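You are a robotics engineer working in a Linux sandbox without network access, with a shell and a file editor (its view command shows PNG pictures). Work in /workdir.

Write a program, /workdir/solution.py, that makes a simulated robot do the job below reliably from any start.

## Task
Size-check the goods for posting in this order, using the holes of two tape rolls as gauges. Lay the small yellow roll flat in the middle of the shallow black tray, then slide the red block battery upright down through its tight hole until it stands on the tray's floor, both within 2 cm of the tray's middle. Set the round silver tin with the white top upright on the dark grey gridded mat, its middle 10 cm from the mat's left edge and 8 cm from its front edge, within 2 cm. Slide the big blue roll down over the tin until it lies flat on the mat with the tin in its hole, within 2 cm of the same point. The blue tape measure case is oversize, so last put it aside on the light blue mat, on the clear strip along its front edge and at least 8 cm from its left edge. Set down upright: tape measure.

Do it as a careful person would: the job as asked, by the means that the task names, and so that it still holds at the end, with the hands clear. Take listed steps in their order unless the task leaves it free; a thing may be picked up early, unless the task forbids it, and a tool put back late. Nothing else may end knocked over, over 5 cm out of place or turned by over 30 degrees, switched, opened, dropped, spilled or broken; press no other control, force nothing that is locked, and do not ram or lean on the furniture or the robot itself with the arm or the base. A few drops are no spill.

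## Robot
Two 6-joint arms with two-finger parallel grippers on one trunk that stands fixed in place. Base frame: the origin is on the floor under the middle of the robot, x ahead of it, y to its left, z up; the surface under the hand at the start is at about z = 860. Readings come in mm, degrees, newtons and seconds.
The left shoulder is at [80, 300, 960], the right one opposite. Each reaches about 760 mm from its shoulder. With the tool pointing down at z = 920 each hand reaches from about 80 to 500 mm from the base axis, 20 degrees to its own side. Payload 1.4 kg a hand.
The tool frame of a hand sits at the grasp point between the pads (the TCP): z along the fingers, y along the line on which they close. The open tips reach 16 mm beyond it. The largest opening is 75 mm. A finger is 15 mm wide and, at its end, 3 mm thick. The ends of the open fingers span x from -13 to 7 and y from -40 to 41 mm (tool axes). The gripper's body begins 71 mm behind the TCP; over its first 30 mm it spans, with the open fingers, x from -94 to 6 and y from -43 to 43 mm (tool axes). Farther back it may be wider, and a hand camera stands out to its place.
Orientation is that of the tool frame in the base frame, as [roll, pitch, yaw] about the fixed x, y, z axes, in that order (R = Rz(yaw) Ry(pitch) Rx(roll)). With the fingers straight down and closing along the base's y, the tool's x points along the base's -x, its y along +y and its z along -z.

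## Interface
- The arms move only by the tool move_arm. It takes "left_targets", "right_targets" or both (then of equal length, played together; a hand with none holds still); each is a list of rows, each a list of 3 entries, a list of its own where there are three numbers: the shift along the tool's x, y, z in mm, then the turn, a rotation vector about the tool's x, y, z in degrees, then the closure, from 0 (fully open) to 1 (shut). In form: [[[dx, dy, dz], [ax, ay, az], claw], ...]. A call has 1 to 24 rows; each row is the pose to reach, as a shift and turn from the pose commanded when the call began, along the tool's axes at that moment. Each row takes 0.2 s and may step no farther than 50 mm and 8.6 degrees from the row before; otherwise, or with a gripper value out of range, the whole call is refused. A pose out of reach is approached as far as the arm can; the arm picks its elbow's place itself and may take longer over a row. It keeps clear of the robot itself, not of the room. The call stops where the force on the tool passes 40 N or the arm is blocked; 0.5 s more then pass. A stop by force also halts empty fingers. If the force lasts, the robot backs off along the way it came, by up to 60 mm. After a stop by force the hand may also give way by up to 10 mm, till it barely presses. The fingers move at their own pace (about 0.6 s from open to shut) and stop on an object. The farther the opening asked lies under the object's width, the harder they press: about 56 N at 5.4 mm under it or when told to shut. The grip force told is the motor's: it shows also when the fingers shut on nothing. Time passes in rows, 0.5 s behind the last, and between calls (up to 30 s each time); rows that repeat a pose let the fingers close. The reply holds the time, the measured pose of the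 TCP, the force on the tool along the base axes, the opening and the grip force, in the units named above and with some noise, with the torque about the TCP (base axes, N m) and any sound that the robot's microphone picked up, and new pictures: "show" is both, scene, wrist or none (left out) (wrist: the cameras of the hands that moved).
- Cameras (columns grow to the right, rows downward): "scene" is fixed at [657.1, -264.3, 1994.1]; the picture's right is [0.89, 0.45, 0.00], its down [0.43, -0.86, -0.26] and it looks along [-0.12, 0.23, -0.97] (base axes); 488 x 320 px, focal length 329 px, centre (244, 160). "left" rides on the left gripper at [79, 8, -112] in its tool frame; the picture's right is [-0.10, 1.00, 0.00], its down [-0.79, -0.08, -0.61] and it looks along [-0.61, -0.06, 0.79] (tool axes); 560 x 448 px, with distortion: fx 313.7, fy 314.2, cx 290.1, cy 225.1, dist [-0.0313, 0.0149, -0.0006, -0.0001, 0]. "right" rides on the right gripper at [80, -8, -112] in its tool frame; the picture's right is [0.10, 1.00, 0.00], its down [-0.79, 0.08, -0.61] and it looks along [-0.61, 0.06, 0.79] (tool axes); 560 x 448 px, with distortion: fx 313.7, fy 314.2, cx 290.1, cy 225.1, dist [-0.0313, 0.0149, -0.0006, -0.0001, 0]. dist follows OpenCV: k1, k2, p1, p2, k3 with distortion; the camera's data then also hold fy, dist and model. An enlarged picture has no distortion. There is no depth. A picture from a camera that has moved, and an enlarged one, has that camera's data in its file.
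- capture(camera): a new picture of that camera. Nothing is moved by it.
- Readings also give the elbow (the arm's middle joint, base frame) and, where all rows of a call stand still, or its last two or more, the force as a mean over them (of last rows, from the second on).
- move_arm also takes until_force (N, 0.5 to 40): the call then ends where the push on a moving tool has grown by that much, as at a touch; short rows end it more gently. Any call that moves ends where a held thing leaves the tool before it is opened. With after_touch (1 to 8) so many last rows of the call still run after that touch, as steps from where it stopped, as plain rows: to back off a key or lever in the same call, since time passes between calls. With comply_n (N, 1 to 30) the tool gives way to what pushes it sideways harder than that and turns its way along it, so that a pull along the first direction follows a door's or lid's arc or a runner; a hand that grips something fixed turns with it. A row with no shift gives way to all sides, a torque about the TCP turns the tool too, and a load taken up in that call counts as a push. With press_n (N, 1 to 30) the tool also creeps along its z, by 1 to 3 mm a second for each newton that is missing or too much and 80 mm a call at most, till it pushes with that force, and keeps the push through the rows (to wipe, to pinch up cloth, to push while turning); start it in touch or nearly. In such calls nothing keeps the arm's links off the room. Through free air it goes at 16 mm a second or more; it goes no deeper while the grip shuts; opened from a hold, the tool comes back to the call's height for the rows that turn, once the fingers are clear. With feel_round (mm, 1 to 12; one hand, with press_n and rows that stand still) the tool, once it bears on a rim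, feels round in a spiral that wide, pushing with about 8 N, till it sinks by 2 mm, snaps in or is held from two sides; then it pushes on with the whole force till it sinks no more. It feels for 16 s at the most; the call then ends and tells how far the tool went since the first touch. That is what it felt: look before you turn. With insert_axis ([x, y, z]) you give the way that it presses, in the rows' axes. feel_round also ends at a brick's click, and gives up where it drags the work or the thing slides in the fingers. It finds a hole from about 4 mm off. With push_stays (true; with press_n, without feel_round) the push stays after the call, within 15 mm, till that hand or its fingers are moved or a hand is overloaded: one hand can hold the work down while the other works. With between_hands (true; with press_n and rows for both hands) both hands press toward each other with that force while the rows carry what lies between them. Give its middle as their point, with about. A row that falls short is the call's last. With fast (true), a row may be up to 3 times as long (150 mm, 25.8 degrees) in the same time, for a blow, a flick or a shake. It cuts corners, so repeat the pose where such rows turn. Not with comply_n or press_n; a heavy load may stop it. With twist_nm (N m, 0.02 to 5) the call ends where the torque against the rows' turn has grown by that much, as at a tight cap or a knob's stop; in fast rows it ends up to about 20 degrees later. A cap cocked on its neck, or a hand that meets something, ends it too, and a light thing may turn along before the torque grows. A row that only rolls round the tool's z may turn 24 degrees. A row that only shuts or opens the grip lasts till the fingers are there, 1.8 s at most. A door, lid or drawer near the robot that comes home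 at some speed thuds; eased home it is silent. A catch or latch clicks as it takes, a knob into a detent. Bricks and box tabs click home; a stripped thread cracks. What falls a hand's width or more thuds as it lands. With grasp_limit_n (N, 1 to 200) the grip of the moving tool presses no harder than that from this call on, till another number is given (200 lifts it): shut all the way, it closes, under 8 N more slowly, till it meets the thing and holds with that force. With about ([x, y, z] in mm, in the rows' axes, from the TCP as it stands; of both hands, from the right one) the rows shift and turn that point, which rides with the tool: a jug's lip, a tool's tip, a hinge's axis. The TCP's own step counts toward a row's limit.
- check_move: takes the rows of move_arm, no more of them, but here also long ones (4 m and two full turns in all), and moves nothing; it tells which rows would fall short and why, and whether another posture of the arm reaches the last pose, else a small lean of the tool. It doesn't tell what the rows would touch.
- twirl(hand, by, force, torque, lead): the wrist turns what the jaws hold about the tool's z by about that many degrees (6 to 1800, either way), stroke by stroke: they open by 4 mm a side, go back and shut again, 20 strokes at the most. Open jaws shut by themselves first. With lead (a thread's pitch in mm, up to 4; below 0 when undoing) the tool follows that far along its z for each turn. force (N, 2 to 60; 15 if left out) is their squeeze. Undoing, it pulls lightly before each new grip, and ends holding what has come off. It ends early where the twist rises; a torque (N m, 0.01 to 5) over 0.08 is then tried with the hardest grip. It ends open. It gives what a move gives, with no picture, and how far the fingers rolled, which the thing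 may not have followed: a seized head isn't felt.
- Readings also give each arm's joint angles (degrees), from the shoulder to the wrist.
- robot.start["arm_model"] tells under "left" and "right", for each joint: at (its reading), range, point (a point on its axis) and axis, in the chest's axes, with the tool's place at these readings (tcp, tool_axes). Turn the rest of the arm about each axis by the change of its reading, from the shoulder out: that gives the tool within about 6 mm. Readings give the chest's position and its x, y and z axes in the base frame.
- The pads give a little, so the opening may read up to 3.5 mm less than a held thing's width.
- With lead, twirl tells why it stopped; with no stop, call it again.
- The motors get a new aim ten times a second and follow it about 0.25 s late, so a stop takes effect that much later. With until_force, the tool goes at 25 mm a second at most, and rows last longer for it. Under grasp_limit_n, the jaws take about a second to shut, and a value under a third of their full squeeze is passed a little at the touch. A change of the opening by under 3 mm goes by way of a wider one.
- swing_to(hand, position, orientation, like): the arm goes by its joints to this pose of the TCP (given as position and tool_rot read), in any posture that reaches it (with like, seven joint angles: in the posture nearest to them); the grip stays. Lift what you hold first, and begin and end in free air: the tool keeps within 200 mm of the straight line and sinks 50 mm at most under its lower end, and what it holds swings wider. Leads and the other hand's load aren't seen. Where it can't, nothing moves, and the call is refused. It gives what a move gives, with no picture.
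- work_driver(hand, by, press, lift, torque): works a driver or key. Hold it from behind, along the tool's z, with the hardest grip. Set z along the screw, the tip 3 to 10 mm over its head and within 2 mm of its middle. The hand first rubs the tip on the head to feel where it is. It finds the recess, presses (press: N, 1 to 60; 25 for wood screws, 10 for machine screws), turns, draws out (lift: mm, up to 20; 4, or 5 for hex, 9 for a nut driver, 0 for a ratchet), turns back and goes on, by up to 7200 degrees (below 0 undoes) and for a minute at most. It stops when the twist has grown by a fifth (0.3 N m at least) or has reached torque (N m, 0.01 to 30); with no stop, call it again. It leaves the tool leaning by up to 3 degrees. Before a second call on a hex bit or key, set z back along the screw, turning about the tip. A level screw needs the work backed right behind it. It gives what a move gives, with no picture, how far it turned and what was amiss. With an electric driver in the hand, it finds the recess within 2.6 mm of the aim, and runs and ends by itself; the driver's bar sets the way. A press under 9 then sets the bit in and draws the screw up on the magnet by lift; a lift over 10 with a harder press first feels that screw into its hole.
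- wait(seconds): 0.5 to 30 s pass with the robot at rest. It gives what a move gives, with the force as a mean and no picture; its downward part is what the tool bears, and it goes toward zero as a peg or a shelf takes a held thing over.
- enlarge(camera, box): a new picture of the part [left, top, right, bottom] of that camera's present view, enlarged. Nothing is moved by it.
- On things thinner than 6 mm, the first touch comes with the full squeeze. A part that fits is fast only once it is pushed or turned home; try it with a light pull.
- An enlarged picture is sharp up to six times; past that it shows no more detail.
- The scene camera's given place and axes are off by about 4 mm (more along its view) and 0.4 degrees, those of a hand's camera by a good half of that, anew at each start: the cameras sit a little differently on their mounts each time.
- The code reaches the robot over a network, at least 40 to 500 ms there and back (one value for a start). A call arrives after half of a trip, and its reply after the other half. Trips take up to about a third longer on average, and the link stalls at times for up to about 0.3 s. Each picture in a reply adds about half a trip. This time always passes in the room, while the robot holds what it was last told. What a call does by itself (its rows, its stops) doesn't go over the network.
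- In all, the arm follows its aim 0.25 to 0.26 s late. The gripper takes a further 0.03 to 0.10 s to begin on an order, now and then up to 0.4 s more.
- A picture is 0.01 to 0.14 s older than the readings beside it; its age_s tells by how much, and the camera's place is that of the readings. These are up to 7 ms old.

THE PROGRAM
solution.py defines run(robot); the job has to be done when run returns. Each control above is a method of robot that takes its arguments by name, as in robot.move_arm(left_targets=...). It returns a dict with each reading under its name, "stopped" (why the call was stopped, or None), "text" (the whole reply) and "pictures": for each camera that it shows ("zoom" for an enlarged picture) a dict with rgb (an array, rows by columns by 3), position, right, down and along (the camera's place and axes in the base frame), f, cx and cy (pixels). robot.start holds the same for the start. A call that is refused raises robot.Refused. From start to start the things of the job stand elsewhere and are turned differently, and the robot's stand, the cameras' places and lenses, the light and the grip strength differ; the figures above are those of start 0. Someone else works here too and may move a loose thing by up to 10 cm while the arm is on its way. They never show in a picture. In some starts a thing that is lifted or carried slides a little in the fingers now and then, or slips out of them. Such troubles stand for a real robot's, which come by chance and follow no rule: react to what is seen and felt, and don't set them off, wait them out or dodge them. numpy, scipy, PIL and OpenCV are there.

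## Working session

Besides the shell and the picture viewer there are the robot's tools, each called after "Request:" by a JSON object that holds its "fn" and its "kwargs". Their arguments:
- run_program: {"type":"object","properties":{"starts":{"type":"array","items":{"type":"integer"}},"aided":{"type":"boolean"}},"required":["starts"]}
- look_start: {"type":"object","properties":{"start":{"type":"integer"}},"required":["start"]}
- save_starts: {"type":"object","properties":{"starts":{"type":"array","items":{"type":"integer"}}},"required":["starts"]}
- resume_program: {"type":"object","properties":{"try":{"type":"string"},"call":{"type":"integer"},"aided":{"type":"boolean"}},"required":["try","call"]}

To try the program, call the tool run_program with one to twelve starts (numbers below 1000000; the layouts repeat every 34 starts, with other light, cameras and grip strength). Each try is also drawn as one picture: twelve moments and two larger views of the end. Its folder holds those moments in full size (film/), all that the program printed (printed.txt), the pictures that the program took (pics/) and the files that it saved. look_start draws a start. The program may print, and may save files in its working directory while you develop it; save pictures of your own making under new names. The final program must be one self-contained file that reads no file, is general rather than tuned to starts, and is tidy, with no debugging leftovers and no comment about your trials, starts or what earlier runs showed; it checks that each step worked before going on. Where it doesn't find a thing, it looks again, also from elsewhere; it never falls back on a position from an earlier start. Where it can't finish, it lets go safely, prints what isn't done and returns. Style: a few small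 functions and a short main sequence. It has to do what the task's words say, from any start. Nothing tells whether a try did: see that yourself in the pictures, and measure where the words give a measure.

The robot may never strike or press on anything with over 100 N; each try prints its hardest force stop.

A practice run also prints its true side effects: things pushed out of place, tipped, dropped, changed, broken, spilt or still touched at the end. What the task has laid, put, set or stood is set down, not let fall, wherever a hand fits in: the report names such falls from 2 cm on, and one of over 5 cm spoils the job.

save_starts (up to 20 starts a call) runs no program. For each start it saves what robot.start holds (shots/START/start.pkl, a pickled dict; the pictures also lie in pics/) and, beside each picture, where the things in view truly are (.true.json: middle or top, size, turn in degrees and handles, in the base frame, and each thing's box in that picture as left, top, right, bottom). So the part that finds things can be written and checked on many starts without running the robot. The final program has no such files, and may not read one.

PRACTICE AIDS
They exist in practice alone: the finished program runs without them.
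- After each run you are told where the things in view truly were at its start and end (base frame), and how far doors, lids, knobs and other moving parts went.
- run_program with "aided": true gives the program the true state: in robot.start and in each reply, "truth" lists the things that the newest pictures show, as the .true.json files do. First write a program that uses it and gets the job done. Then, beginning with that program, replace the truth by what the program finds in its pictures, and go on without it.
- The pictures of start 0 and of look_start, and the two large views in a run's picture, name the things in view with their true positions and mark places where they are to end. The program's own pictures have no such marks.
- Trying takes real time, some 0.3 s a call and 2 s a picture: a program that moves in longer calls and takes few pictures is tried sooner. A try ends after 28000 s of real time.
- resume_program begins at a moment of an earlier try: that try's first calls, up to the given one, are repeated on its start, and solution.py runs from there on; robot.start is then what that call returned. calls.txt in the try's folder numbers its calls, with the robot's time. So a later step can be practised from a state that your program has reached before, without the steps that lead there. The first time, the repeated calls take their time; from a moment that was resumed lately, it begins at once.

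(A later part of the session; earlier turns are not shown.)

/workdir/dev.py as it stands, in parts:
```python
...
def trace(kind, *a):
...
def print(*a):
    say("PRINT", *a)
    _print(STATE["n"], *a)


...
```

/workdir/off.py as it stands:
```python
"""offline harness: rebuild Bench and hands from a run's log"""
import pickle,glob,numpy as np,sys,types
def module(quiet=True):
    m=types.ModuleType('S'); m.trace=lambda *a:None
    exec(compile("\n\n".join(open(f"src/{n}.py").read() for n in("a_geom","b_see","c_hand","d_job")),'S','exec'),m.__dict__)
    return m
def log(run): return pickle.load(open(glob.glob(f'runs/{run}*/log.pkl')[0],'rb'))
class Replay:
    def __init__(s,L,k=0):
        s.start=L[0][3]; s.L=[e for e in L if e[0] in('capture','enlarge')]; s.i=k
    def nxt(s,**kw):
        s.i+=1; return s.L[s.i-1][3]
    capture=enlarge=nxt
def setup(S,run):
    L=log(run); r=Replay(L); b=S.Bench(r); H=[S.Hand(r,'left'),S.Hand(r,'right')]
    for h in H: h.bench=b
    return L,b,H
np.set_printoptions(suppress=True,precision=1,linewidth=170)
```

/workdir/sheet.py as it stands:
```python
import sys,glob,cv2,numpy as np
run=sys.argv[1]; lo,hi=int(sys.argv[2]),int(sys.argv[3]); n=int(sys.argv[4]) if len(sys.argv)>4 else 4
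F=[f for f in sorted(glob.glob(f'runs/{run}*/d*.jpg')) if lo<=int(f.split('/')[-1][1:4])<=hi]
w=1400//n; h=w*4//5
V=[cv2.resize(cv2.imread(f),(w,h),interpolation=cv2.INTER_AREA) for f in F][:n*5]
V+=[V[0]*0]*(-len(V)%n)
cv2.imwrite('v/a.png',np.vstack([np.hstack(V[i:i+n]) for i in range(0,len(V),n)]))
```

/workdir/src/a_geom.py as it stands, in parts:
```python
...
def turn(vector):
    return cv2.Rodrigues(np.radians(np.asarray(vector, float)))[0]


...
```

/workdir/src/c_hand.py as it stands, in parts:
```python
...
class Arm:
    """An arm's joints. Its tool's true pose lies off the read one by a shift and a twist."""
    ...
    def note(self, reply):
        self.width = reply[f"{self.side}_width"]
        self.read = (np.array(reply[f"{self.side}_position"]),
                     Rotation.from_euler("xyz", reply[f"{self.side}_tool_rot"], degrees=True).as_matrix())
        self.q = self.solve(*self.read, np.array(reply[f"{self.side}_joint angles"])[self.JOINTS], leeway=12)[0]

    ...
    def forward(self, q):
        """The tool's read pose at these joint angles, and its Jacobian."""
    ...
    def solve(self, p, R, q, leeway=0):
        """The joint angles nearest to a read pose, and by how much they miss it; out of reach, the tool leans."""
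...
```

```bash
cd /workdir; cat > tr.sh <<'E'
#!/bin/bash
# tr.sh run lo hi [pattern-to-drop]
awk -v a=$2 -v b=$3 '$1>=a && $1<=b' runs/$1/trace.txt | grep -v "${4:-locate}" | cut -c1-170
E
chmod +x tr.sh; ./tr.sh 010_start4 0 66 "locate\|    at"; echo; ./tr.sh 010_start2 205 275 "locate"; python3 sheet.py 010_start2 205 275 4
```

```text
  13 find tray 1.00 [484.5 -59.9 860. ] 90 map-true [4.5 0.1 0. ] yaw -90.0 tilt 0
  13 find yellow roll 1.00 [ 488.6 -222.   860. ] 0 map-true [ 3.6 -0.   0. ] yaw -106.0 tilt 0
  13 find battery 0.89 [854.6 149.3 862. ] 150 map-true [303.6 355.3   2. ] yaw 16.0 tilt 0
  13 find tin 0.99 [487.4 286.4 860. ] 0 map-true [ 7.4 -0.6  0. ] yaw -70.0 tilt 0
  13 find blue roll 1.00 [483.5 138.9 860. ] 0 map-true [ 5.5 -0.1  0. ] yaw 97.0 tilt 0
  13 find tape measure 0.87 [ 455.3 -442.5  860. ] 110 map-true [ 0.3 -0.5  0. ] yaw -70.0 tilt 1
  13 plan yellow roll [(2.0, 'r', 20, 10), (3.0, 'r', 15, 10), (3.0, 'r', 25, 10)]
  16 look right fix shift [ 0.1 -1.8  2.6] twist [-3.  -0.8  1.8]
  16 find yellow roll 0.99 [ 488.5 -222.3  860. ] 0 map-true [ 3.5 -0.3  0. ] yaw -106.0 tilt 0
  18 look right fix shift [ 0.4 -2.4  2.1] twist [-3.  -0.8  2. ]
  22 look right fix shift [ 0.5 -2.8  2. ] twist [-3.  -0.8  1.9]
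  22   load foot [ 488.5 -222.2  858.1] map-true [ 3.5 -0.2 -1.9] tilt 0
  22 hold [ 4.5  0.  20.3] up [-19.5  -0.2 -53.9] width 60.7
  23 travel margin 8 foot height 33
  26 look right fix shift [ 1.1 -4.4  1.1] twist [-2.7 -0.5  1.8]
  26   load foot [485.7 -59.6 884.6] map-true [ 4.7 -0.6  0.6] tilt 1
  33 down 0.4
  34 look right fix shift [ 0.9 -4.2  1.8] twist [-2.7 -0.7  1.8]
  34   load foot [484.8 -59.  864.2] map-true [ 4.8 -1.   0.2] tilt 0
  34 look right NOFIX shift [ 0.9 -4.2  1.8] twist [-2.7 -0.7  1.8]
  34   load foot [484.8 -59.  864.2] map-true [ 4.8 -1.   0.2] tilt 0
  48 find yellow roll 0.99 [482.8 -59.3 863. ] 30 map-true [ 4.8 -0.3 -1. ] yaw -87.0 tilt 0
  48 plan battery []
  48 plan battery []
  57 plan tin [(5.0, 'l', 35, -2), (8.0, 'l', 40, -2), (13.0, 'l', 45, -2)]
  60 look left fix shift [4.3 0.4 6.9] twist [ 1.4 -2.9 -0.7]
  60 find tin 0.95 [484. 287. 860.] 0 map-true [4. 0. 0.] yaw -70.0 tilt 0
  62 look left fix shift [4.6 0.6 6.1] twist [ 1.4 -2.9 -1. ]
  65 look left fix shift [ 4.7 -0.1  6. ] twist [ 1.4 -2.9 -0.8]
  65   load foot [483.  286.2 857.2] map-true [ 3.   0.2 -2.8] tilt 0
  65 hold [ 6.5  0.  18.9] up [-32.7   0.1 -47.1] width 59.0

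 205     at [ 511.1 -337.2  968.5] [-52.9  34.4] err [-0.8 -1.  -2. ] [0.4 0.6 0.1] F [-4.9, -1.0, -1.3] w 74.9 J3 74
 206 look right fix shift [-4.   4.1  2.9] twist [-1.4 -1.4  2. ]
 206 find tape measure 0.62 [ 520.4 -348.3  860. ] 122 map-true [-5.6  6.7  0. ] yaw 126.0 tilt 1
 207     at [ 516.8 -342.2  954.1] [-58.6  60.1] err [0.1 0.2 1.6] [ 0.1 -0.3 -0.3] F [1.6, -0.4, 1.8] w 74.9 J3 95
 208 look right fix shift [-6.2  4.   5. ] twist [-1.  -1.1  2.7]
 209     at [ 515.9 -342.5  946.2] [-58.4  60.1] err [-0.9 -0.1 -2.3] [-0.1  0.  -0.1] F [-2.4, -1.4, 1.3] w 74.9 J3 97
 210     at [ 515.2 -342.   903.9] [-58.4  60. ] err [-1.6  0.4 -2.1] [-0.2  0.3 -0.1] F [0.2, -0.8, 1.9] w 74.9 J3 102
 212 look right fix shift [-6.   4.4  5.5] twist [-0.8 -1.2  2.8]
 212   load foot [ 520.3 -347.7  858. ] map-true [-5.7  8.3 -2. ] tilt 0
 212 hold [34.3  0.  28.5] up [-49.7  -0.2 -28.4] width 31.9
 213     at [ 508.8 -342.2  907.3] [-58.1  58.4] err [ -7.9  -0.7 -16.7] [0.2 3.2 0.2] F [-0.6, -0.5, -4.6] w 31.9 J3 100
 214     at [ 514.3 -338.9  922.4] [-57.6  59.1] err [-2.4  2.6 -1.6] [0.8 0.9 0.8] F [1.2, -1.5, -6.4] w 31.9 J3 100
 215     at [ 517.5 -340.7  924.9] [-58.1  60.2] err [0.8 0.8 0.9] [ 0.2 -0.3  0.3] F [-5.4, -1.5, -3.7] w 31.9 J3 100
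 215 travel margin 4 foot height 65
 216     at [ 517.  -340.7  969.2] [-58.4  60.2] err [-0.5  0.   0.3] [ 0.1 -0.2 -0.4] F [-0.3, -1.2, -5.9] w 31.9 J3 94
 218     at [ 672.4 -138.4  924.3] [58.7 58.2] err [-1.9 -7.5 -1.7] [-1.7  1.2 -2. ] F [9.4, 0.2, -1.3] w 31.9 J3 37
 219 look right fix shift [-7.7  4.9  2.5] twist [ 1.3 -0.4  0.1]
 219   load foot [ 676.1 -134.6  876.8] map-true [-4.9 -0.6  7.8] tilt 6
 220     at [ 670.5 -130.4  912.4] [60.4 59.1] err [-3.8  0.4 -5.6] [-0.7  1.2 -0.3] F [-1.6, 0.1, -2.5] w 31.9 J3 27
 221     at [ 677.5 -131.3  923.5] [60.5 60.8] err [ 3.2 -0.5  5.5] [-0.  -1.3 -0.2] F [3.6, 1.2, -1.5] w 31.9 J3 25
 222     at [ 673.7 -131.3  913.4] [60.8 60.2] err [-0.6 -0.5 -4.6] [0.2 0.5 0.1] F [-7.5, 0.2, -3.3] w 31.9 J3 25
 223     at [ 674.  -129.8  920. ] [61.1 60.3] err [-0.3  1.   2. ] [0.1 0.1 0.4] F [-2.1, -0.9, -3.6] w 31.9 J3 21
 224     at [ 675.3 -130.3  923.7] [60.8 61. ] err [1.  0.5 6.7] [ 0.2 -1.2  0.2] F [0.7, 0.3, -2.8] w 31.9 J3 28
 225     at [ 675.  -131.5  926.4] [60.4 60.8] err [ 0.7 -0.7  5.7] [ 0.3 -0.6 -0.3] F [1.6, 0.2, -2.0] w 31.9 J3 26
 226     at [ 674.2 -129.5  929.7] [60.6 60.4] err [-0.1  1.3  6.3] [-0.  -0.4 -0.1] F [2.0, -0.4, -0.9] w 31.9 J3 20
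 226 down 21.7
 226 PRINT something is under the tape measure
 227 travel margin 4 foot height 25
 228     at [ 514.2 -346.1  921.2] [-5.3 59. ] err [ 1.5  1.2 -0.8] [0.3 1.2 0.7] F [5.3, -0.9, -3.7] w 31.9 J3 126
 229 look right fix shift [-7.2  6.   6.7] twist [ 0.1 -1.8  1.1]
 229   load foot [ 522.6 -344.4  881.4] map-true [-6.4  5.6  6.4] tilt 3
 230     at [ 510.8 -347.   915.8] [-5.8 60.6] err [-1.9  0.4  1.8] [ 0.4 -0.4  0.1] F [0.4, -1.1, -0.1] w 31.9 J3 128
 231     at [ 510.8 -346.8  909.2] [-5.9 60. ] err [-1.9  0.6 -3.6] [0.  0.3 0.1] F [-0.2, -0.2, -1.9] w 31.9 J3 128
 232     at [ 515.2 -347.2  909.2] [-6. 61.] err [2.5 0.2 3. ] [-0.2 -0.7 -0.1] F [2.1, -0.5, -0.7] w 31.9 J3 128
 233     at [ 514.7 -348.9  908.3] [-6.1 60.8] err [ 2.  -1.5  2.1] [-0.1 -0.5 -0.1] F [-0.6, 0.4, 0.5] w 31.9 J3 128
 234     at [ 514.8 -347.   907.7] [-6.  61.1] err [2.1 0.4 2.4] [-0.2 -0.8 -0.1] F [-1.5, -0.5, 0.0] w 31.9 J3 128
 234 down 3.7
 235 look right fix shift [-7.2  4.6  7.4] twist [ 0.3 -1.9  1.3]
 235   load foot [ 523.1 -349.5  864.6] map-true [-5.9  5.5  4.6] tilt 1
 235 look right NOFIX shift [-7.2  4.6  7.4] twist [ 0.3 -1.9  1.3]
 235   load foot [ 523.1 -349.5  864.6] map-true [-5.9  5.5  4.6] tilt 1
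 236     at [ 514.8 -348.1  909.7] [-6.3 60.7] err [ 0.   0.2 -2.7] [0.  0.4 0.1] F [4.6, -1.2, -5.6] w 31.9 J3 128
 238     at [ 519.2 -348.8  978.9] [-6.6 63.4] err [ 4.4 -0.5 11. ] [-0.4 -2.3 -0.2] F [0.0, -1.0, -2.4] w 57.8 J3 121
 239     at [ 399.2 -299.  1004.1] [-0.  10.8] err [-0.8  1.   4.1] [ 0.1 -0.8 -0. ] F [-3.5, -0.6, -1.6] w 57.8 J3 79
 240     at [ 151.6 -602.3 1002.9] [-72.1  10.3] err [ 1.6 -2.3  2.9] [-0.4  0.3 -0.1] F [1.6, -2.8, 1.6] w 57.8 J3 86
 249 find tape measure 0.93 [ 524.4 -351.   860. ] 173 map-true [-4.6  4.   0. ] yaw 174.0 tilt 1
 249 plan tape measure [(92.0, 'r', 60, -7), (98.0, 'r', 55, -7), (inf, 'r', 10, -7)]
 251     at [ 505.4 -347.5  966.3] [-6.3 34.2] err [-2.2  1.5 -4.2] [0.1 0.8 0.3] F [1.9, -0.9, 1.9] w 74.8 J3 88
 252 look right fix shift [-4.6  4.   3.6] twist [ 0.2 -2.1  1.3]
 252 find tape measure 0.59 [ 524.1 -347.1  860. ] -1 map-true [-4.9  7.9  0. ] yaw 174.0 tilt 1
 253     at [ 517.4 -348.6  950.8] [-0.8 59.8] err [ 0.2 -1.5 -1.7] [-0.1  0.2 -0.3] F [4.2, 0.7, -1.1] w 74.8 J3 121
 254 look right fix shift [-6.8  5.9  6.8] twist [ 0.2 -2.   1.1]
 255     at [ 516.9 -347.6  949.2] [-0.9 60.5] err [-0.3 -0.5  0.7] [-0.2 -0.5 -0.3] F [-0.3, 1.4, 2.8] w 74.8 J3 122
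 256     at [ 515.3 -348.   903.8] [-0.4 59.6] err [-1.9 -0.9 -2.2] [0.3 0.4 0.1] F [3.4, 0.4, 1.4] w 74.8 J3 126
 257     at [ 516.7 -347.7  905. ] [-0.4 60.1] err [-0.5 -0.6 -1. ] [ 0.2 -0.1  0.2] F [-2.1, 0.3, 0.3] w 74.8 J3 127
 259 look right fix shift [-6.9  5.5  7.3] twist [ 0.4 -1.9  1. ]
 259   load foot [ 523.7 -347.8  859.6] map-true [-5.3  5.2 -0.4] tilt 0
 259 hold [35.8  0.  29.2] up [-49.6   0.1 -28.7] width 32.0
 260     at [ 507.  -346.7  909.3] [-0.5 56.9] err [ -9.7   1.1 -16.3] [ 0.4  3.1 -0. ] F [0.8, 0.7, -4.8] w 32.0 J3 125
 261     at [ 509.9 -346.9  917.7] [-0.5 58.1] err [-6.8  0.9 -7.9] [ 0.2  1.9 -0.1] F [1.5, 0.0, -5.4] w 32.0 J3 125
 261 PRINT the right hand is held up
 262 travel margin 8 foot height 18
 263     at [ 517.1 -346.4  924.3] [-5.7 60. ] err [0.4 0.  0.7] [-0.3  0.   0. ] F [-0.8, 0.9, -3.5] w 32.0 J3 125
 264 look right fix shift [-7.3  4.6  6.3] twist [ 0.3 -1.8  1.3]
 264   load foot [ 524.1 -347.5  877.8] map-true [-4.9  5.5  0.8] tilt 1
 265     at [ 517.6 -346.7  916.2] [-6. 60.] err [ 0.8 -0.3  0.6] [-0.1 -0.  -0.2] F [-2.4, 0.8, -0.5] w 32.0 J3 126
 266     at [ 517.2 -345.4  911.8] [-5.8 59.5] err [ 0.4  1.  -1.4] [ 0.1  0.5 -0. ] F [-0.2, -0.4, 3.1] w 32.0 J3 126
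 267     at [ 515.5 -346.9  906.1] [-5.8 59.4] err [-1.3 -0.5 -2.7] [ 0.1  0.6 -0. ] F [0.1, -0.5, 1.0] w 32.0 J3 126
 268     at [ 519.4 -346.8  905.3] [-5.8 60.8] err [ 2.6 -0.4  2.2] [-0.1 -0.8 -0. ] F [0.2, -0.3, 1.5] w 32.0 J3 127
 269     at [ 519.5 -345.9  905.3] [-5.8 61. ] err [2.7 0.5 3. ] [-0.1 -1.   0. ] F [-0.1, 0.0, 0.0] w 32.0 J3 127
 270     at [ 519.3 -346.8  905.2] [-5.8 60.9] err [ 2.5 -0.4  2.9] [-0.1 -0.9 -0. ] F [-2.4, -0.1, -1.3] w 32.0 J3 127
 270 down -0.4
 271 look right fix shift [-7.2  5.4  7.6] twist [ 0.3 -1.8  1.3]
 271   load foot [ 527.6 -346.6  861. ] map-true [-4.4  5.4  1. ] tilt 1
 271 look right NOFIX shift [-7.2  5.4  7.6] twist [ 0.3 -1.8  1.3]
 271   load foot [ 527.6 -346.6  861. ] map-true [-4.4  5.4  1. ] tilt 1
 272     at [ 517.4 -345.7  906.9] [-5.5 60.2] err [-2.1  0.1 -3.6] [0.2 0.7 0.3] F [-0.4, 1.0, -5.7] w 32.0 J3 127
 274     at [ 524.  -345.2  970.7] [-5.7 62.2] err [4.5 0.6 4.7] [-0.2 -1.2  0.1] F [-0.4, -0.3, -1.7] w 57.7 J3 120
 275     at [ 400.3 -300.3 1003.2] [-0.1 10.1] err [ 0.3 -0.3  3.2] [-0.1 -0.1 -0.1] F [-0.5, 0.7, 0.2] w 57.7 J3 78
```

View /workdir/v/a.png

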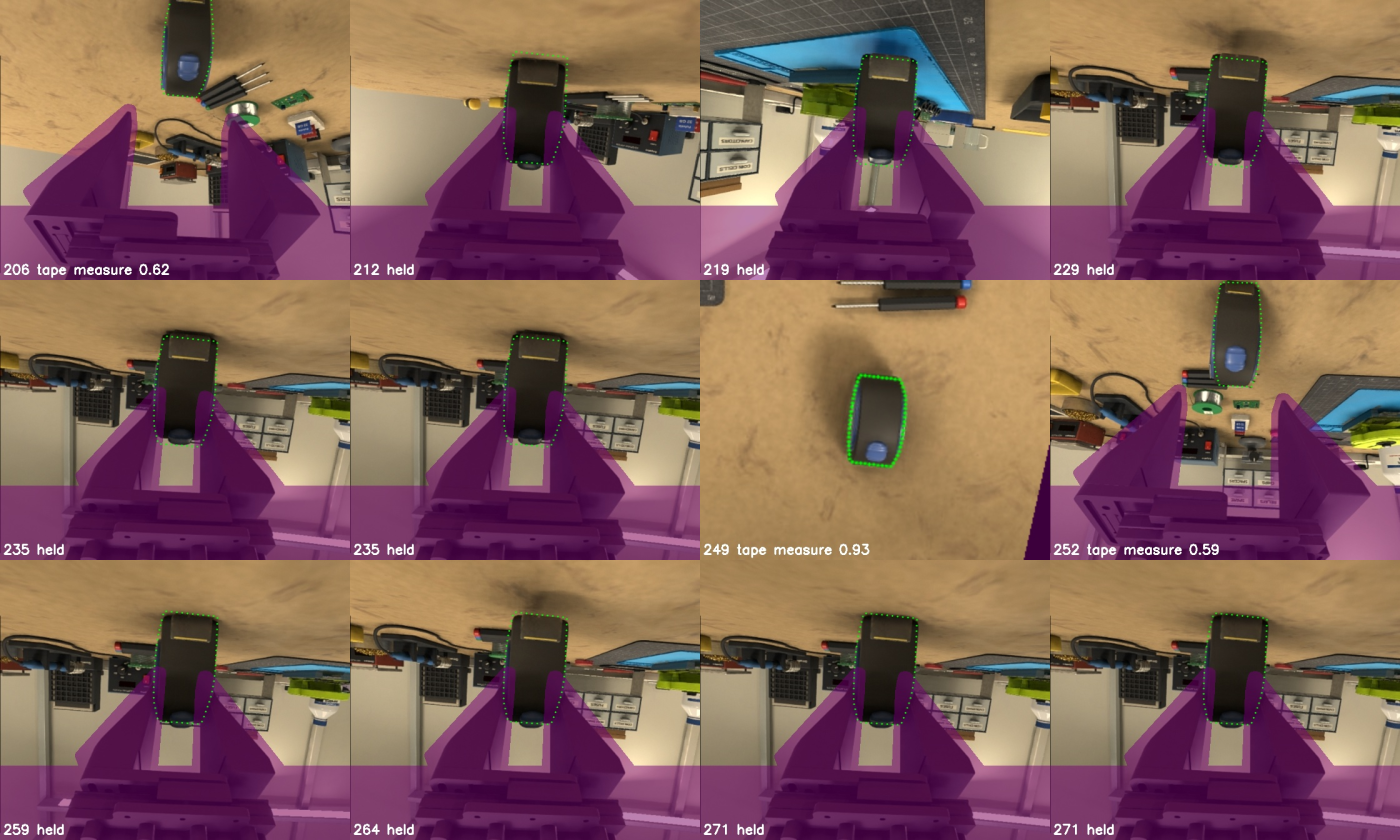

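```bash
cd /workdir; cat > lag.py <<'E'
from off import *
S=module()
run,side,lo,hi=sys.argv[1],sys.argv[2],int(sys.argv[3]),int(sys.argv[4])
L=log(run); r=Replay(L); h=S.Arm(r,side)
P,R,_=h.forward(h.q); qc=h.q
for name,n,kw,rep in [e for e in L if e[0]=='move_arm']:
    if side+'_targets' not in kw: continue
    row=kw[side+'_targets'][-1]
    P=P+R@row[0]; R=R@S.turn(row[1]); h.note(rep)
    if rep['stopped']: P,R=h.read
    qc,m=h.solve(P,R,h.q,leeway=12)
    if lo<=n<=hi: print(n,len(kw[side+'_targets']),'cmd',P,'cmd-read',P-h.read[0],'q',h.q,'lag',qc-h.q,'%.1f'%m,[l[:150] for l in rep['text'].split('\n') if not l.startswith(('left','right','chest','clock','pic'))])
E
python3 lag.py 010_start2 right 208 230
```

```text
208 2 cmd [ 519.6 -346.1  949.3] cmd-read [-1.1  0.2 -1.9] q [  8.2  23.4  95.1  30.3 142.6  50.1] lag [ 0.2 -0.   0.7 -0.7  0.6  0. ] 0.0 []
209 1 cmd [ 521.7 -345.9  935.8] cmd-read [-0.4  0.6 -5.4] q [  8.2  24.   96.8  27.2 142.6  48.3] lag [ 0.1  0.6  0.3 -0.3  0.1 -0.1] 0.0 []
210 6 cmd [ 520.7 -346.4  893.2] cmd-read [-0.7 -0.4 -5.7] q [  8.3  27.4 102.1  18.8 142.6  48.3] lag [-0.1  0.6  0.4 -0.7 -0.1 -0.3] 0.0 []
211 4 cmd [ 520.7 -346.4  893.2] cmd-read [-2.  -0.5 -5.3] q [  8.3  27.5 102.2  18.1 142.6  48. ] lag [-0.1  0.5  0.3 -0.  -0.1  0.1] 0.0 []
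212 2 cmd [ 520.7 -346.4  893.2] cmd-read [-2.  -0.5 -5.3] q [  8.3  27.5 102.2  18.1 142.6  48. ] lag [-0.1  0.5  0.3 -0.  -0.1  0.1] 0.0 []
213 4 cmd [ 522.  -346.2  923.5] cmd-read [ 7.2  0.4 21.7] q [  8.2  27.1 100.5  23.4 141.9  48.1] lag [ 0.1 -2.  -0.9 -0.5  0.6  0. ] 0.0 []
214 2 cmd [ 529.1 -344.4  940.7] cmd-read [ 8.8 -1.1 23.8] q [  8.4  25.4 100.   23.  141.4  47.8] lag [ 0.2 -1.7 -1.  -1.3  1.8  0.2] 0.0 []
215 1 cmd [ 531.  -347.3  935.5] cmd-read [ 7.5 -2.2 16.1] q [  8.3  25.5 100.1  21.7 142.3  47.8] lag [ 0.1 -0.6 -1.3 -0.8  2.1  0.7] 0.0 []
216 6 cmd [ 528.4 -347.7  988.8] cmd-read [ 5.4 -2.6 25.1] q [  8.4  22.6  93.6  31.3 142.4  48.4] lag [ 0.1 -1.8 -1.1 -0.9  1.9  0.1] 0.0 []
217 24 cmd [ 681.5 -146.3  978. ] cmd-read [ 5.6  6.6 17. ] q [  6.   57.6  37.5  38.2  52.6 -33.6] lag [ 0.3 -0.8 -0.2 -2.4 -1.2 -0.2] 0.0 []
218 6 cmd [ 687.5 -135.5  944.3] cmd-read [ 9.1  7.3 25.5] q [  6.3  62.7  37.   36.4  49.1 -37.6] lag [ 0.4 -0.9 -1.5 -2.3 -0.9 -0.3] 0.0 []
219 2 cmd [ 687.5 -135.5  944.3] cmd-read [ 8.9  7.3 25.8] q [  6.3  62.7  36.9  36.4  49.1 -37.6] lag [ 0.4 -1.  -1.4 -2.3 -0.9 -0.3] 0.0 []
220 1 cmd [ 688.6 -133.2  936.2] cmd-read [10.4  2.1 26.3] q [  6.   69.1  26.8  41.6  44.7 -36.6] lag [-0.3  0.  -3.3 -1.5 -1.6  0.2] 0.0 []
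221 1 cmd [ 691.8 -133.8  942. ] cmd-read [ 6.6  2.4 21. ] q [  5.7  69.4  25.   40.7  44.2 -36.6] lag [-0.2  0.5 -3.4 -0.6 -1.8  0.2] 0.0 []
222 1 cmd [ 688.7 -133.   936.3] cmd-read [ 7.3  3.2 25.4] q [  5.6  70.1  25.3  41.4  43.6 -36.5] lag [-0.1  0.2 -3.8 -0.4 -1.5  0.1] 0.0 []
223 1 cmd [ 689.4 -131.8  949.6] cmd-read [ 7.7  2.9 32.1] q [  5.8  71.7  20.6  44.3  43.6 -36.8] lag [-0.  -2.5  0.4 -3.  -0.9  0.2] 0.0 []
224 1 cmd [ 689.9 -133.2  946.7] cmd-read [ 6.9  2.  25.5] q [  5.7  68.1  27.7  39.4  43.8 -36.7] lag [-0.  -0.9 -1.9 -1.2 -0.7  0.3] 0.0 []
225 1 cmd [ 688.7 -133.7  943.4] cmd-read [ 6.   2.7 19.5] q [  5.7  68.7  25.7  41.   43.9 -36.2] lag [ 0.1  0.8 -4.4  0.6 -0.7 -0.1] 0.0 []
226 1 cmd [ 687.1 -132.1  940.1] cmd-read [ 5.2  2.3 12.9] q [  5.9  70.9  20.2  44.8  44.2 -36.4] lag [-0.   0.8 -3.2 -0.2 -0.9 -0.3] 0.0 []
227 4 cmd [ 687.1 -132.1  940.1] cmd-read [ 5.3  2.3 13.4] q [  5.9  72.   18.   46.1  44.1 -36.5] lag [-0.  -0.1 -1.3 -1.3 -0.8 -0.3] 0.0 []
228 24 cmd [ 531.9 -353.7  944.4] cmd-read [10.  -2.7 25.7] q [ -7.3  11.2 125.6 -15.4  87.   -1.1] lag [-0.2 -1.8  0.1 -3.7  0.1  0.4] 0.0 []
229 2 cmd [ 531.9 -353.7  944.4] cmd-read [10.  -2.7 25.7] q [ -7.3  11.2 125.6 -15.4  87.   -1.1] lag [-0.2 -1.8  0.1 -3.7  0.1  0.4] 0.0 []
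230 2 cmd [ 529.9 -353.7  923.2] cmd-read [11.9 -0.7 14.1] q [ -6.8  11.7 127.8 -18.4  89.   -1.4] lag [ 0.3  0.1 -0.6 -3.3  0.7 -0.2] 0.0 []
```

```bash
cd /workdir; cat > t11.py <<'E'
import json,glob,os
for k in range(26):
    f=glob.glob(f'shots/{k}/pics/*scene*.true.json')
    if not f: continue
    T=json.load(open(f[0])); T=T if isinstance(T,list) else T.get('things')
    d={t['name']:t for t in T if 'centre' in t}
    o=d['antistatic tray']['centre']
    print(k,[round(x) for x in o[:2]],*["%s(%d,%d,%d)"%(n[:4],d[n]['centre'][0]-o[0]+530,d[n]['centre'][1]-o[1]-10,d[n]['yaw']%180) if n in d else n[:4]+'?' for n in('insulating tape','block battery','tape measure','alcohol pad tin','masking tape')])
E
python3 t11.py; grep -h "travel" runs/010*/trace.txt | awk '{printf "%s/%s ",$4,$7}'; echo; grep -h "fit batt\|down" runs/010*/trace.txt | cut -c1-120
```

```text
0 [530, -10] insu(563,-150,18) bloc(458,-341,90) tape(546,-395,109) alco(548,353,97) mask(532,167,135)
1 [480, -10] insu(535,-176,5) bloc(600,-227,6) tape(498,-351,115) alco(576,312,70) mask(526,164,106)
2 [530, -10] insu(550,-167,46) bloc(582,-271,106) tape(526,-355,126) alco(568,324,155) mask(518,195,112)
3 [480, -60] insu(527,-135,169) bloc(597,-207,72) tape(535,-407,47) alco(562,340,0) mask(523,189,4)
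4 [480, -60] insu(535,-172,74) bloc(601,-156,16) tape(505,-392,110) alco(530,337,110) mask(528,189,97)
5 [480, -10] insu(582,-158,83) bloc(492,-141,113) tape(544,-372,113) alco(533,346,17) mask(555,195,174)
6 [480, -10] insu(529,-156,114) bloc(472,-249,174) tape(558,-377,123) alco(577,353,56) mask(538,164,14)
7 [480, 40] insu(525,-151,4) bloc(549,-302,87) tape(535,-412,135) alco(519,356,77) mask(540,197,148)
8 [480, -60] insu(577,-137,76) bloc(465,-251,46) tape(555,-248,45) alco(556,332,5) mask(546,159,171)
9 [530, 40] insu(523,-152,154) bloc(439,-235,47) tape(536,-377,87) alco(570,266,143) mask(514,143,88)
11 [530, 40] insu(543,-155,45) bloc(580,-237,7) tape(516,-422,166) alco(549,340,135) mask(517,151,93)
12 [480, -10] insu(547,-145,95) bloc(495,-226,6) tape(559,-336,172) alco(518,282,171) mask(530,180,90)
14 [480, -60] insu(529,-147,104) bloc(600,-289,10) tape(524,-289,1) alco(531,296,32) mask(541,154,172)
15 [480, -10] insu(541,-178,122) bloc(570,-262,3) tape(495,-334,129) alco(512,319,20) mask(515,158,172)
16 [480, -10] insu(534,-142,101) bloc(478,-254,99) tape(548,-306,176) alco(570,337,170) mask(548,152,81)
17 [480, -60] insu(546,-149,53) bloc(469,-200,102) tape(528,-327,122) alco(544,301,103) mask(546,152,83)
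18 [480, 40] insu(523,-174,28) bloc(572,-279,7) tape(556,-411,99) alco(516,341,147) mask(539,172,44)
19 [480, -10] insu(522,-138,5) bloc(446,-200,145) tape(517,-394,143) alco(511,289,174) mask(533,160,89)
20 [480, -10] insu(526,-175,135) bloc(570,-266,46) tape(535,-331,24) alco(522,349,81) mask(504,151,5)
21 [480, -10] insu(557,-173,86) bloc(452,-301,173) tape(512,-287,94) alco(556,294,175) mask(530,180,90)
22 [480, -60] insu(529,-140,75) bloc(550,-305,113) tape(498,-238,146) alco(556,333,90) mask(513,183,122)
23 [480, -10] insu(547,-149,131) bloc(413,-252,98) tape(518,-428,116) alco(520,340,113) mask(517,163,63)
24 [480, -10] insu(524,-153,156) bloc(421,-200,145) tape(549,-400,19) alco(554,345,67) mask(521,196,111)
25 [530, -60] insu(527,-150,157) bloc(531,-229,51) tape(514,-414,36) alco(520,336,69) mask(544,171,82)
8/33 8/36 8/21 8/36 4/26 8/33 8/35 8/32 8/35 4/65 8/33 8/35 8/20 8/36 4/65 4/25 8/18 5/22 8/33 8/20 8/36 4/22 
  32 down 3.5
  56 fit battery 1.00 [ 457.5 -334.4  860. ] lean [-0. -0.] map-true [-0.5  6.6  0. ] tilt 0
  61 fit battery 0.98 [529.2  -2.  892.9] lean [-0.1  1. ] map-true [-0.8  7.   0.9] tilt 1
  63 fit battery 0.97 [528.   -0.  883.4] lean [0.2 0.4] map-true [-1.   7.  -0.6] tilt 0
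  74 down -0.7
 114 down -0.1
 160 down -0.7
 203 down 0.2
  33 down 0.4
  58 fit battery 0.95 [ 554.5 -228.2  860. ] lean [-0.  0.] map-true [ 4.5 -1.2  0. ] tilt 0
  63 fit battery 0.91 [484.  -21.7 886.7] lean [0.8 0.7] map-true [ 5.  -2.7 -1.3] tilt 1
  65 fit battery 0.93 [483.4 -14.4 884.8] lean [0.2 0.4] map-true [ 5.4 -2.4 -2.2] tilt 1
  76 down -1.4
 115 down -1.0
 163 down -3.0
 198 down -1.6
  37 down 0.8
  62 fit battery 0.99 [ 578.4 -265.3  860. ] lean [0. 0.] map-true [-3.6  4.7  0. ] tilt 0
  67 fit battery 0.97 [526.6   0.7 889. ] lean [0.3 0.5] map-true [-2.4  3.7 -0. ] tilt 0
  71 fit battery 0.98 [528.5  -1.6 889.2] lean [0.  0.2] map-true [-2.5  4.4  0.2] tilt 0
  82 down -0.2
 117 down -0.5
 165 down 24.4
 188 down 0.2
 226 down 21.7
 234 down 3.7
 270 down -0.4
 306 down 2.2
  33 down 0.4
  76 down -0.9
 118 down 6.8
 136 down -1.6
 173 down -0.3
```

```bash
cd /workdir; ./tr.sh 010_start2 152 172; ./tr.sh 010_start4 100 122;  ./tr.sh 010_start0 190 204
```

```text
 152     at [698.9 312.4 912.7] [-3.6 44.5] err [ 0.7  0.3 -3.7] [ 0.2  0.2 -0.2] F [12.6, -0.3, 0.7] w 18.3 J3 35
 153     at [698. 313. 911.] [-3.4 44.1] err [-0.2  0.9 -5.4] [0.1 0.6 0. ] F [4.4, -0.5, -1.3] w 18.3 J3 34
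 154     at [697.1 312.3 910. ] [-3.4 44.1] err [-1.1  0.2 -6.4] [ 0.1  0.6 -0.1] F [8.3, 0.1, -1.6] w 18.3 J3 36
 155     at [699.4 312.7 922.7] [-3.5 45.4] err [1.2 0.6 6.3] [-0.1 -0.6 -0.1] F [15.8, 0.4, 1.8] w 18.3 J3 35
 156     at [699.1 310.9 919. ] [-3.3 45.2] err [ 0.9 -1.2  2.6] [ 0.  -0.5  0. ] F [7.0, 0.0, 0.3] w 18.3 J3 36
 157 look left fix shift [-2.8  5.6 -0.4] twist [1.5 0.3 0.5]
 157   load foot [701.4 265.8 892. ] map-true [-1.6  1.8  0. ] tilt 1
 157 fit blue roll 0.74 [701.2 266.  892.5] lean [-0.8  0.3] map-true [-1.8  2.   0.5] tilt 1
 158     at [699.2 311.9 921.2] [-3.1 44.4] err [ 0.7 -0.   6.6] [ 0.1 -0.1  0.2] F [8.2, 0.4, 0.7] w 18.3 J3 31
 159     at [696.7 311.5 908.2] [-3.4 43.3] err [-1.8 -0.4 -6.4] [-0.1  1.   0. ] F [14.0, 0.0, 0.5] w 18.3 J3 33
 160     at [697.3 311.7 905.9] [-3.5 43.5] err [-1.2 -0.2 -8.7] [-0.   0.8 -0.1] F [5.5, 0.0, -1.5] w 18.3 J3 34
 161     at [698.1 311.8 913.6] [-3.3 44.3] err [-0.4 -0.1 -1. ] [-0.  -0.   0.1] F [0.4, -0.1, -2.8] w 18.3 J3 35
 162     at [697.7 312.5 906.5] [-3.3 44.3] err [-0.8  0.6 -4.1] [-0.  -0.   0.1] F [-2.4, -1.3, -1.4] w 18.3 J3 38
 163     at [699.5 310.7 909.8] [-3.4 44.8] err [ 1.  -1.2  6.3] [ 0.  -0.5 -0.1] F [-3.6, 0.5, -2.6] w 18.3 J3 37
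 164     at [698.8 313.3 912.5] [-3.2 44.7] err [0.3 1.4 5.7] [-0.  -0.4  0.2] F [-1.7, -0.5, -1.2] w 18.3 J3 36
 165     at [699.1 311.5 912.5] [-3.5 44.7] err [ 0.6 -0.4  3. ] [-0.1 -0.4 -0.1] F [3.3, -0.9, 0.8] w 18.3 J3 36
 165 down 24.4
 166 look left fix shift [-2.8  5.7 -0.6] twist [1.4 0.3 0.5]
 166   load foot [700.9 264.7 886.1] map-true [-2.1  2.7  1.1] tilt 1
 166 fit blue roll 0.69 [701.1 264.2 885. ] lean [ 0.4 -0.1] map-true [-1.9  2.2  0. ] tilt 1
 167     at [697.8 311.8 915.5] [-3.4 44.5] err [-1.2  0.3 -2.6] [ 0.   0.2 -0. ] F [-8.0, -0.2, -2.9] w 18.3 J3 35
 168 look left fix shift [-2.7  5.5 -0.5] twist [1.4 0.2 0.5]
 168   load foot [700.  264.4 888.8] map-true [-2.   2.4 -0.2] tilt 1
 168 fit blue roll 0.74 [699.5 264.5 889.8] lean [-0.4  0.3] map-true [-2.5  2.5  0.8] tilt 1
 169     at [699.8 311.4 923.8] [-3.2 44.9] err [ 0.9 -0.7  8.9] [ 0.  -0.7  0.1] F [-13.0, 0.9, -2.1] w 18.3 J3 31
 170     at [699.7 312.6 914.3] [-3.4 44.1] err [ 0.8  0.5 -0.6] [-0.   0.1 -0.1] F [-15.2, 0.1, -3.3] w 18.3 J3 31
 171     at [698.6 311.8 909.1] [-3.4 43.9] err [-0.3 -0.3 -5.8] [ 0.1  0.3 -0. ] F [-0.1, -0.5, -2.0] w 18.3 J3 33
 172     at [698.6 312.2 909.5] [-3.4 44. ] err [-0.3  0.1 -5.4] [0.1 0.2 0. ] F [3.6, -0.4, -0.2] w 18.3 J3 34
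 100 look left fix shift [ 2.2 -4.5  6.2] twist [ 1.8 -2.7 -0.8]
 100   load foot [484.4 138.8 859.1] map-true [ 6.4 -0.2 -0.9] tilt 0
 100 fit blue roll 0.79 [484.9 138.2 860. ] lean [-0.3  0.6] map-true [ 6.9 -0.8  0. ] tilt 0
 100 hold [13.  46.6 24.6] up [-36.4   0.5 -44.3] width 17.9
 101     at [459.6  98.6 900.1] [-20.9  38.5] err [-3.3  1.9 -7.1] [0.7 1.2 0. ] F [-1.0, 0.4, -3.3] w 17.9 J3 107
 102     at [462.1  96.7 907.3] [-21.   39.7] err [-0.8  0.   0.1] [ 0.1  0.2 -0.1] F [-1.7, 1.7, -5.1] w 17.9 J3 106
 102 travel margin 8 foot height 36
 103     at [460.7  98.1 918.2] [-20.9  39.7] err [-1.4  1.4 -1.1] [-0.   0.   0.1] F [1.0, -2.2, -4.7] w 17.9 J3 105
 104     at [646.2 163.2 931.3] [-8.7 39.8] err [ 0.1 -0.9  8.4] [-0.3 -0.4 -0.1] F [1.2, -0.1, 0.1] w 17.9 J3 38
 106 find tin 0.12 [714.6 -61.6 864. ] 0 map-true [  61.6 -272.6    2. ] yaw -77.0 tilt 0
 107 look left fix shift [ 2.  -1.6  5.1] twist [ 1.6 -2.3 -0.7]
 107   load foot [658.5 211.8 903. ] map-true [ 6.5 -0.2  1. ] tilt 0
 107 fit blue roll 0.84 [658.7 211.6 901.9] lean [ 0.4 -0.5] map-true [ 6.7 -0.4 -0.1] tilt 0
 108     at [643.9 162.1 915. ] [-8.5 39.4] err [-1.3  0.5 -3.3] [0.1 0.5 0.1] F [7.0, -1.8, 0.3] w 17.9 J3 44
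 109     at [644.9 161.7 916.6] [-8.7 39.8] err [-0.3  0.1 -1.7] [ 0.   0.1 -0.1] F [-2.4, 1.3, -2.3] w 17.9 J3 44
 110 look left fix shift [2.7 1.5 4.7] twist [ 1.4 -2.3 -0.9]
 110   load foot [658.4 209.8 888.4] map-true [ 6.4 -1.2 -0.6] tilt 0
 110 fit blue roll 0.83 [658.4 210.  888.1] lean [ 0.1 -0.3] map-true [ 6.4 -1.  -0.9] tilt 0
 111     at [645.  161.1 917.3] [-8.6 39.8] err [-0.3 -0.5 -0. ] [0.  0.2 0. ] F [10.4, -3.4, -0.4] w 17.9 J3 44
 112     at [645.9 160.5 917.1] [-8.6 40. ] err [ 0.6 -1.1  2.8] [ 0. -0.  0.] F [2.9, -0.7, -0.5] w 17.9 J3 44
 113     at [645.3 161.8 911.5] [-8.5 40. ] err [ 0.   0.2 -2.6] [-0.1 -0.   0.1] F [0.1, 0.6, -2.4] w 17.9 J3 46
 114     at [645.  161.3 906. ] [-8.6 40. ] err [-0.3 -0.3 -2.5] [-0.1 -0.  -0. ] F [6.4, -1.2, 0.2] w 17.9 J3 48
 115     at [644.7 160.9 899.1] [-8.8 40.1] err [-0.6 -0.7 -3.9] [ 0.1 -0.2 -0.2] F [-2.8, 0.7, -1.2] w 17.9 J3 50
 116     at [646.9 161.7 898.4] [-8.4 40.6] err [1.6 0.1 2.3] [-0.3 -0.6  0.2] F [3.3, -1.8, 0.4] w 17.9 J3 50
 117     at [645.3 161.6 897.6] [-8.8 40.1] err [0.  0.  2.2] [-0.  -0.1 -0.2] F [-5.3, 1.6, -0.9] w 17.9 J3 50
 118     at [646.1 160.9 897.6] [-8.3 40.4] err [ 0.8 -0.7  3. ] [-0.3 -0.4  0.2] F [0.8, -1.0, 0.7] w 17.9 J3 50
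 118 down 6.8
 119     at [645.  161.1 912.8] [-8.5 39.7] err [-1.1  0.2 -9. ] [ 0.2  0.7 -0.1] F [-4.8, 1.0, -2.3] w 17.9 J3 45
 120 look left fix shift [ 2.1 -0.2  5.2] twist [ 1.5 -2.4 -0.8]
 120   load foot [657.3 204.3 884.4] map-true [ 6.3 -0.7 -0.6] tilt 0
 120 fit blue roll 0.83 [657.3 204.4 884.4] lean [0.  0.4] map-true [ 6.3 -0.6 -0.6] tilt 0
 121     at [645.2 160.6 918.5] [-8.7 39.8] err [-0.2 -0.8 -0.2] [-0.   0.1 -0.1] F [-4.5, 2.5, -2.5] w 17.9 J3 43
 122 look left fix shift [ 2.1 -1.4  5.1] twist [ 1.6 -2.4 -0.7]
 122   load foot [658.2 204.9 889.7] map-true [ 7.2 -1.1 -1.3] tilt 0
 122 fit blue roll 0.83 [658.  205.1 889.8] lean [ 0.1 -0. ] map-true [ 7.  -0.9 -1.2] tilt 0
 191     at [ 680.2 -134.4  929.2] [53.7 58.3] err [ 2.5 -7.1  1.3] [-2.2 -0.3 -2.3] F [-7.9, -1.3, -3.1] w 31.8 J3 40
 192 look right fix shift [ 2.3 10.3 -3.4] twist [ 0.8  0.9 -2.4]
 192   load foot [ 688.5 -127.3  878.9] map-true [-0.5  5.7  2.9] tilt 4
 193     at [ 677.  -127.9  912.4] [56.1 59.2] err [-0.6 -0.7 -7.5] [-0.3  0.9  0.1] F [8.1, 1.4, -3.2] w 31.8 J3 46
 194     at [ 678.  -127.8  918.8] [56.1 59.8] err [ 0.4 -0.6 -1.1] [0.  0.1 0.1] F [13.5, 1.9, -2.9] w 31.8 J3 46
 195     at [ 677.3 -127.1  918. ] [56.  60.3] err [-0.3  0.1  2.2] [ 0.2 -0.4 -0.1] F [8.9, 1.1, -2.0] w 31.8 J3 48
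 196     at [ 674.8 -125.6  915.7] [56.3 59.6] err [-2.8  1.6  0.7] [-0.2  0.2  0.3] F [-12.0, -0.7, -3.5] w 31.8 J3 48
 197     at [ 680.9 -128.1  920.8] [56.  60.8] err [ 3.3 -0.9  8.1] [ 0.1 -1.6  0. ] F [-11.5, -1.1, -4.0] w 31.8 J3 48
 198     at [ 679.3 -127.9  918. ] [56.  60.1] err [ 1.7 -0.7  0.2] [ 0.  -0.3 -0. ] F [-15.6, -1.6, -3.9] w 31.8 J3 46
 199     at [ 678.4 -125.6  913.8] [56.  60.1] err [ 0.8  1.6 -1.2] [ 0.1 -0.2  0. ] F [14.0, 1.8, -1.3] w 31.8 J3 48
 200     at [ 677.6 -127.7  911. ] [55.9 59.8] err [-0.  -0.5  0.2] [ 0.   0.2 -0.1] F [2.6, -0.2, -2.4] w 31.8 J3 48
 201     at [ 678.2 -127.2  910.5] [56.  60.3] err [ 0.6 -0.   2.5] [ 0.1 -0.5  0. ] F [-4.6, -0.3, -1.5] w 31.8 J3 49
 202     at [ 677.8 -126.3  910.7] [56.  60.2] err [0.2 0.9 3.2] [ 0.  -0.5  0. ] F [6.5, 0.4, -0.6] w 31.8 J3 49
 203     at [ 678.4 -128.3  910.1] [56.1 60.3] err [ 0.8 -1.1  2.4] [ 0.2 -0.4  0.1] F [-6.6, 0.0, -2.9] w 31.8 J3 49
 203 down 0.2
 204 look right fix shift [ 1.2 13.6 -3.1] twist [ 0.4  0.9 -2.6]
 204   load foot [ 681.5 -118.6  864.4] map-true [-0.5  7.4  0.4] tilt 0
 204 look right NOFIX shift [ 1.2 13.6 -3.1] twist [ 0.4  0.9 -2.6]
 204   load foot [ 681.5 -118.6  864.4] map-true [-0.5  7.4  0.4] tilt 0
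```

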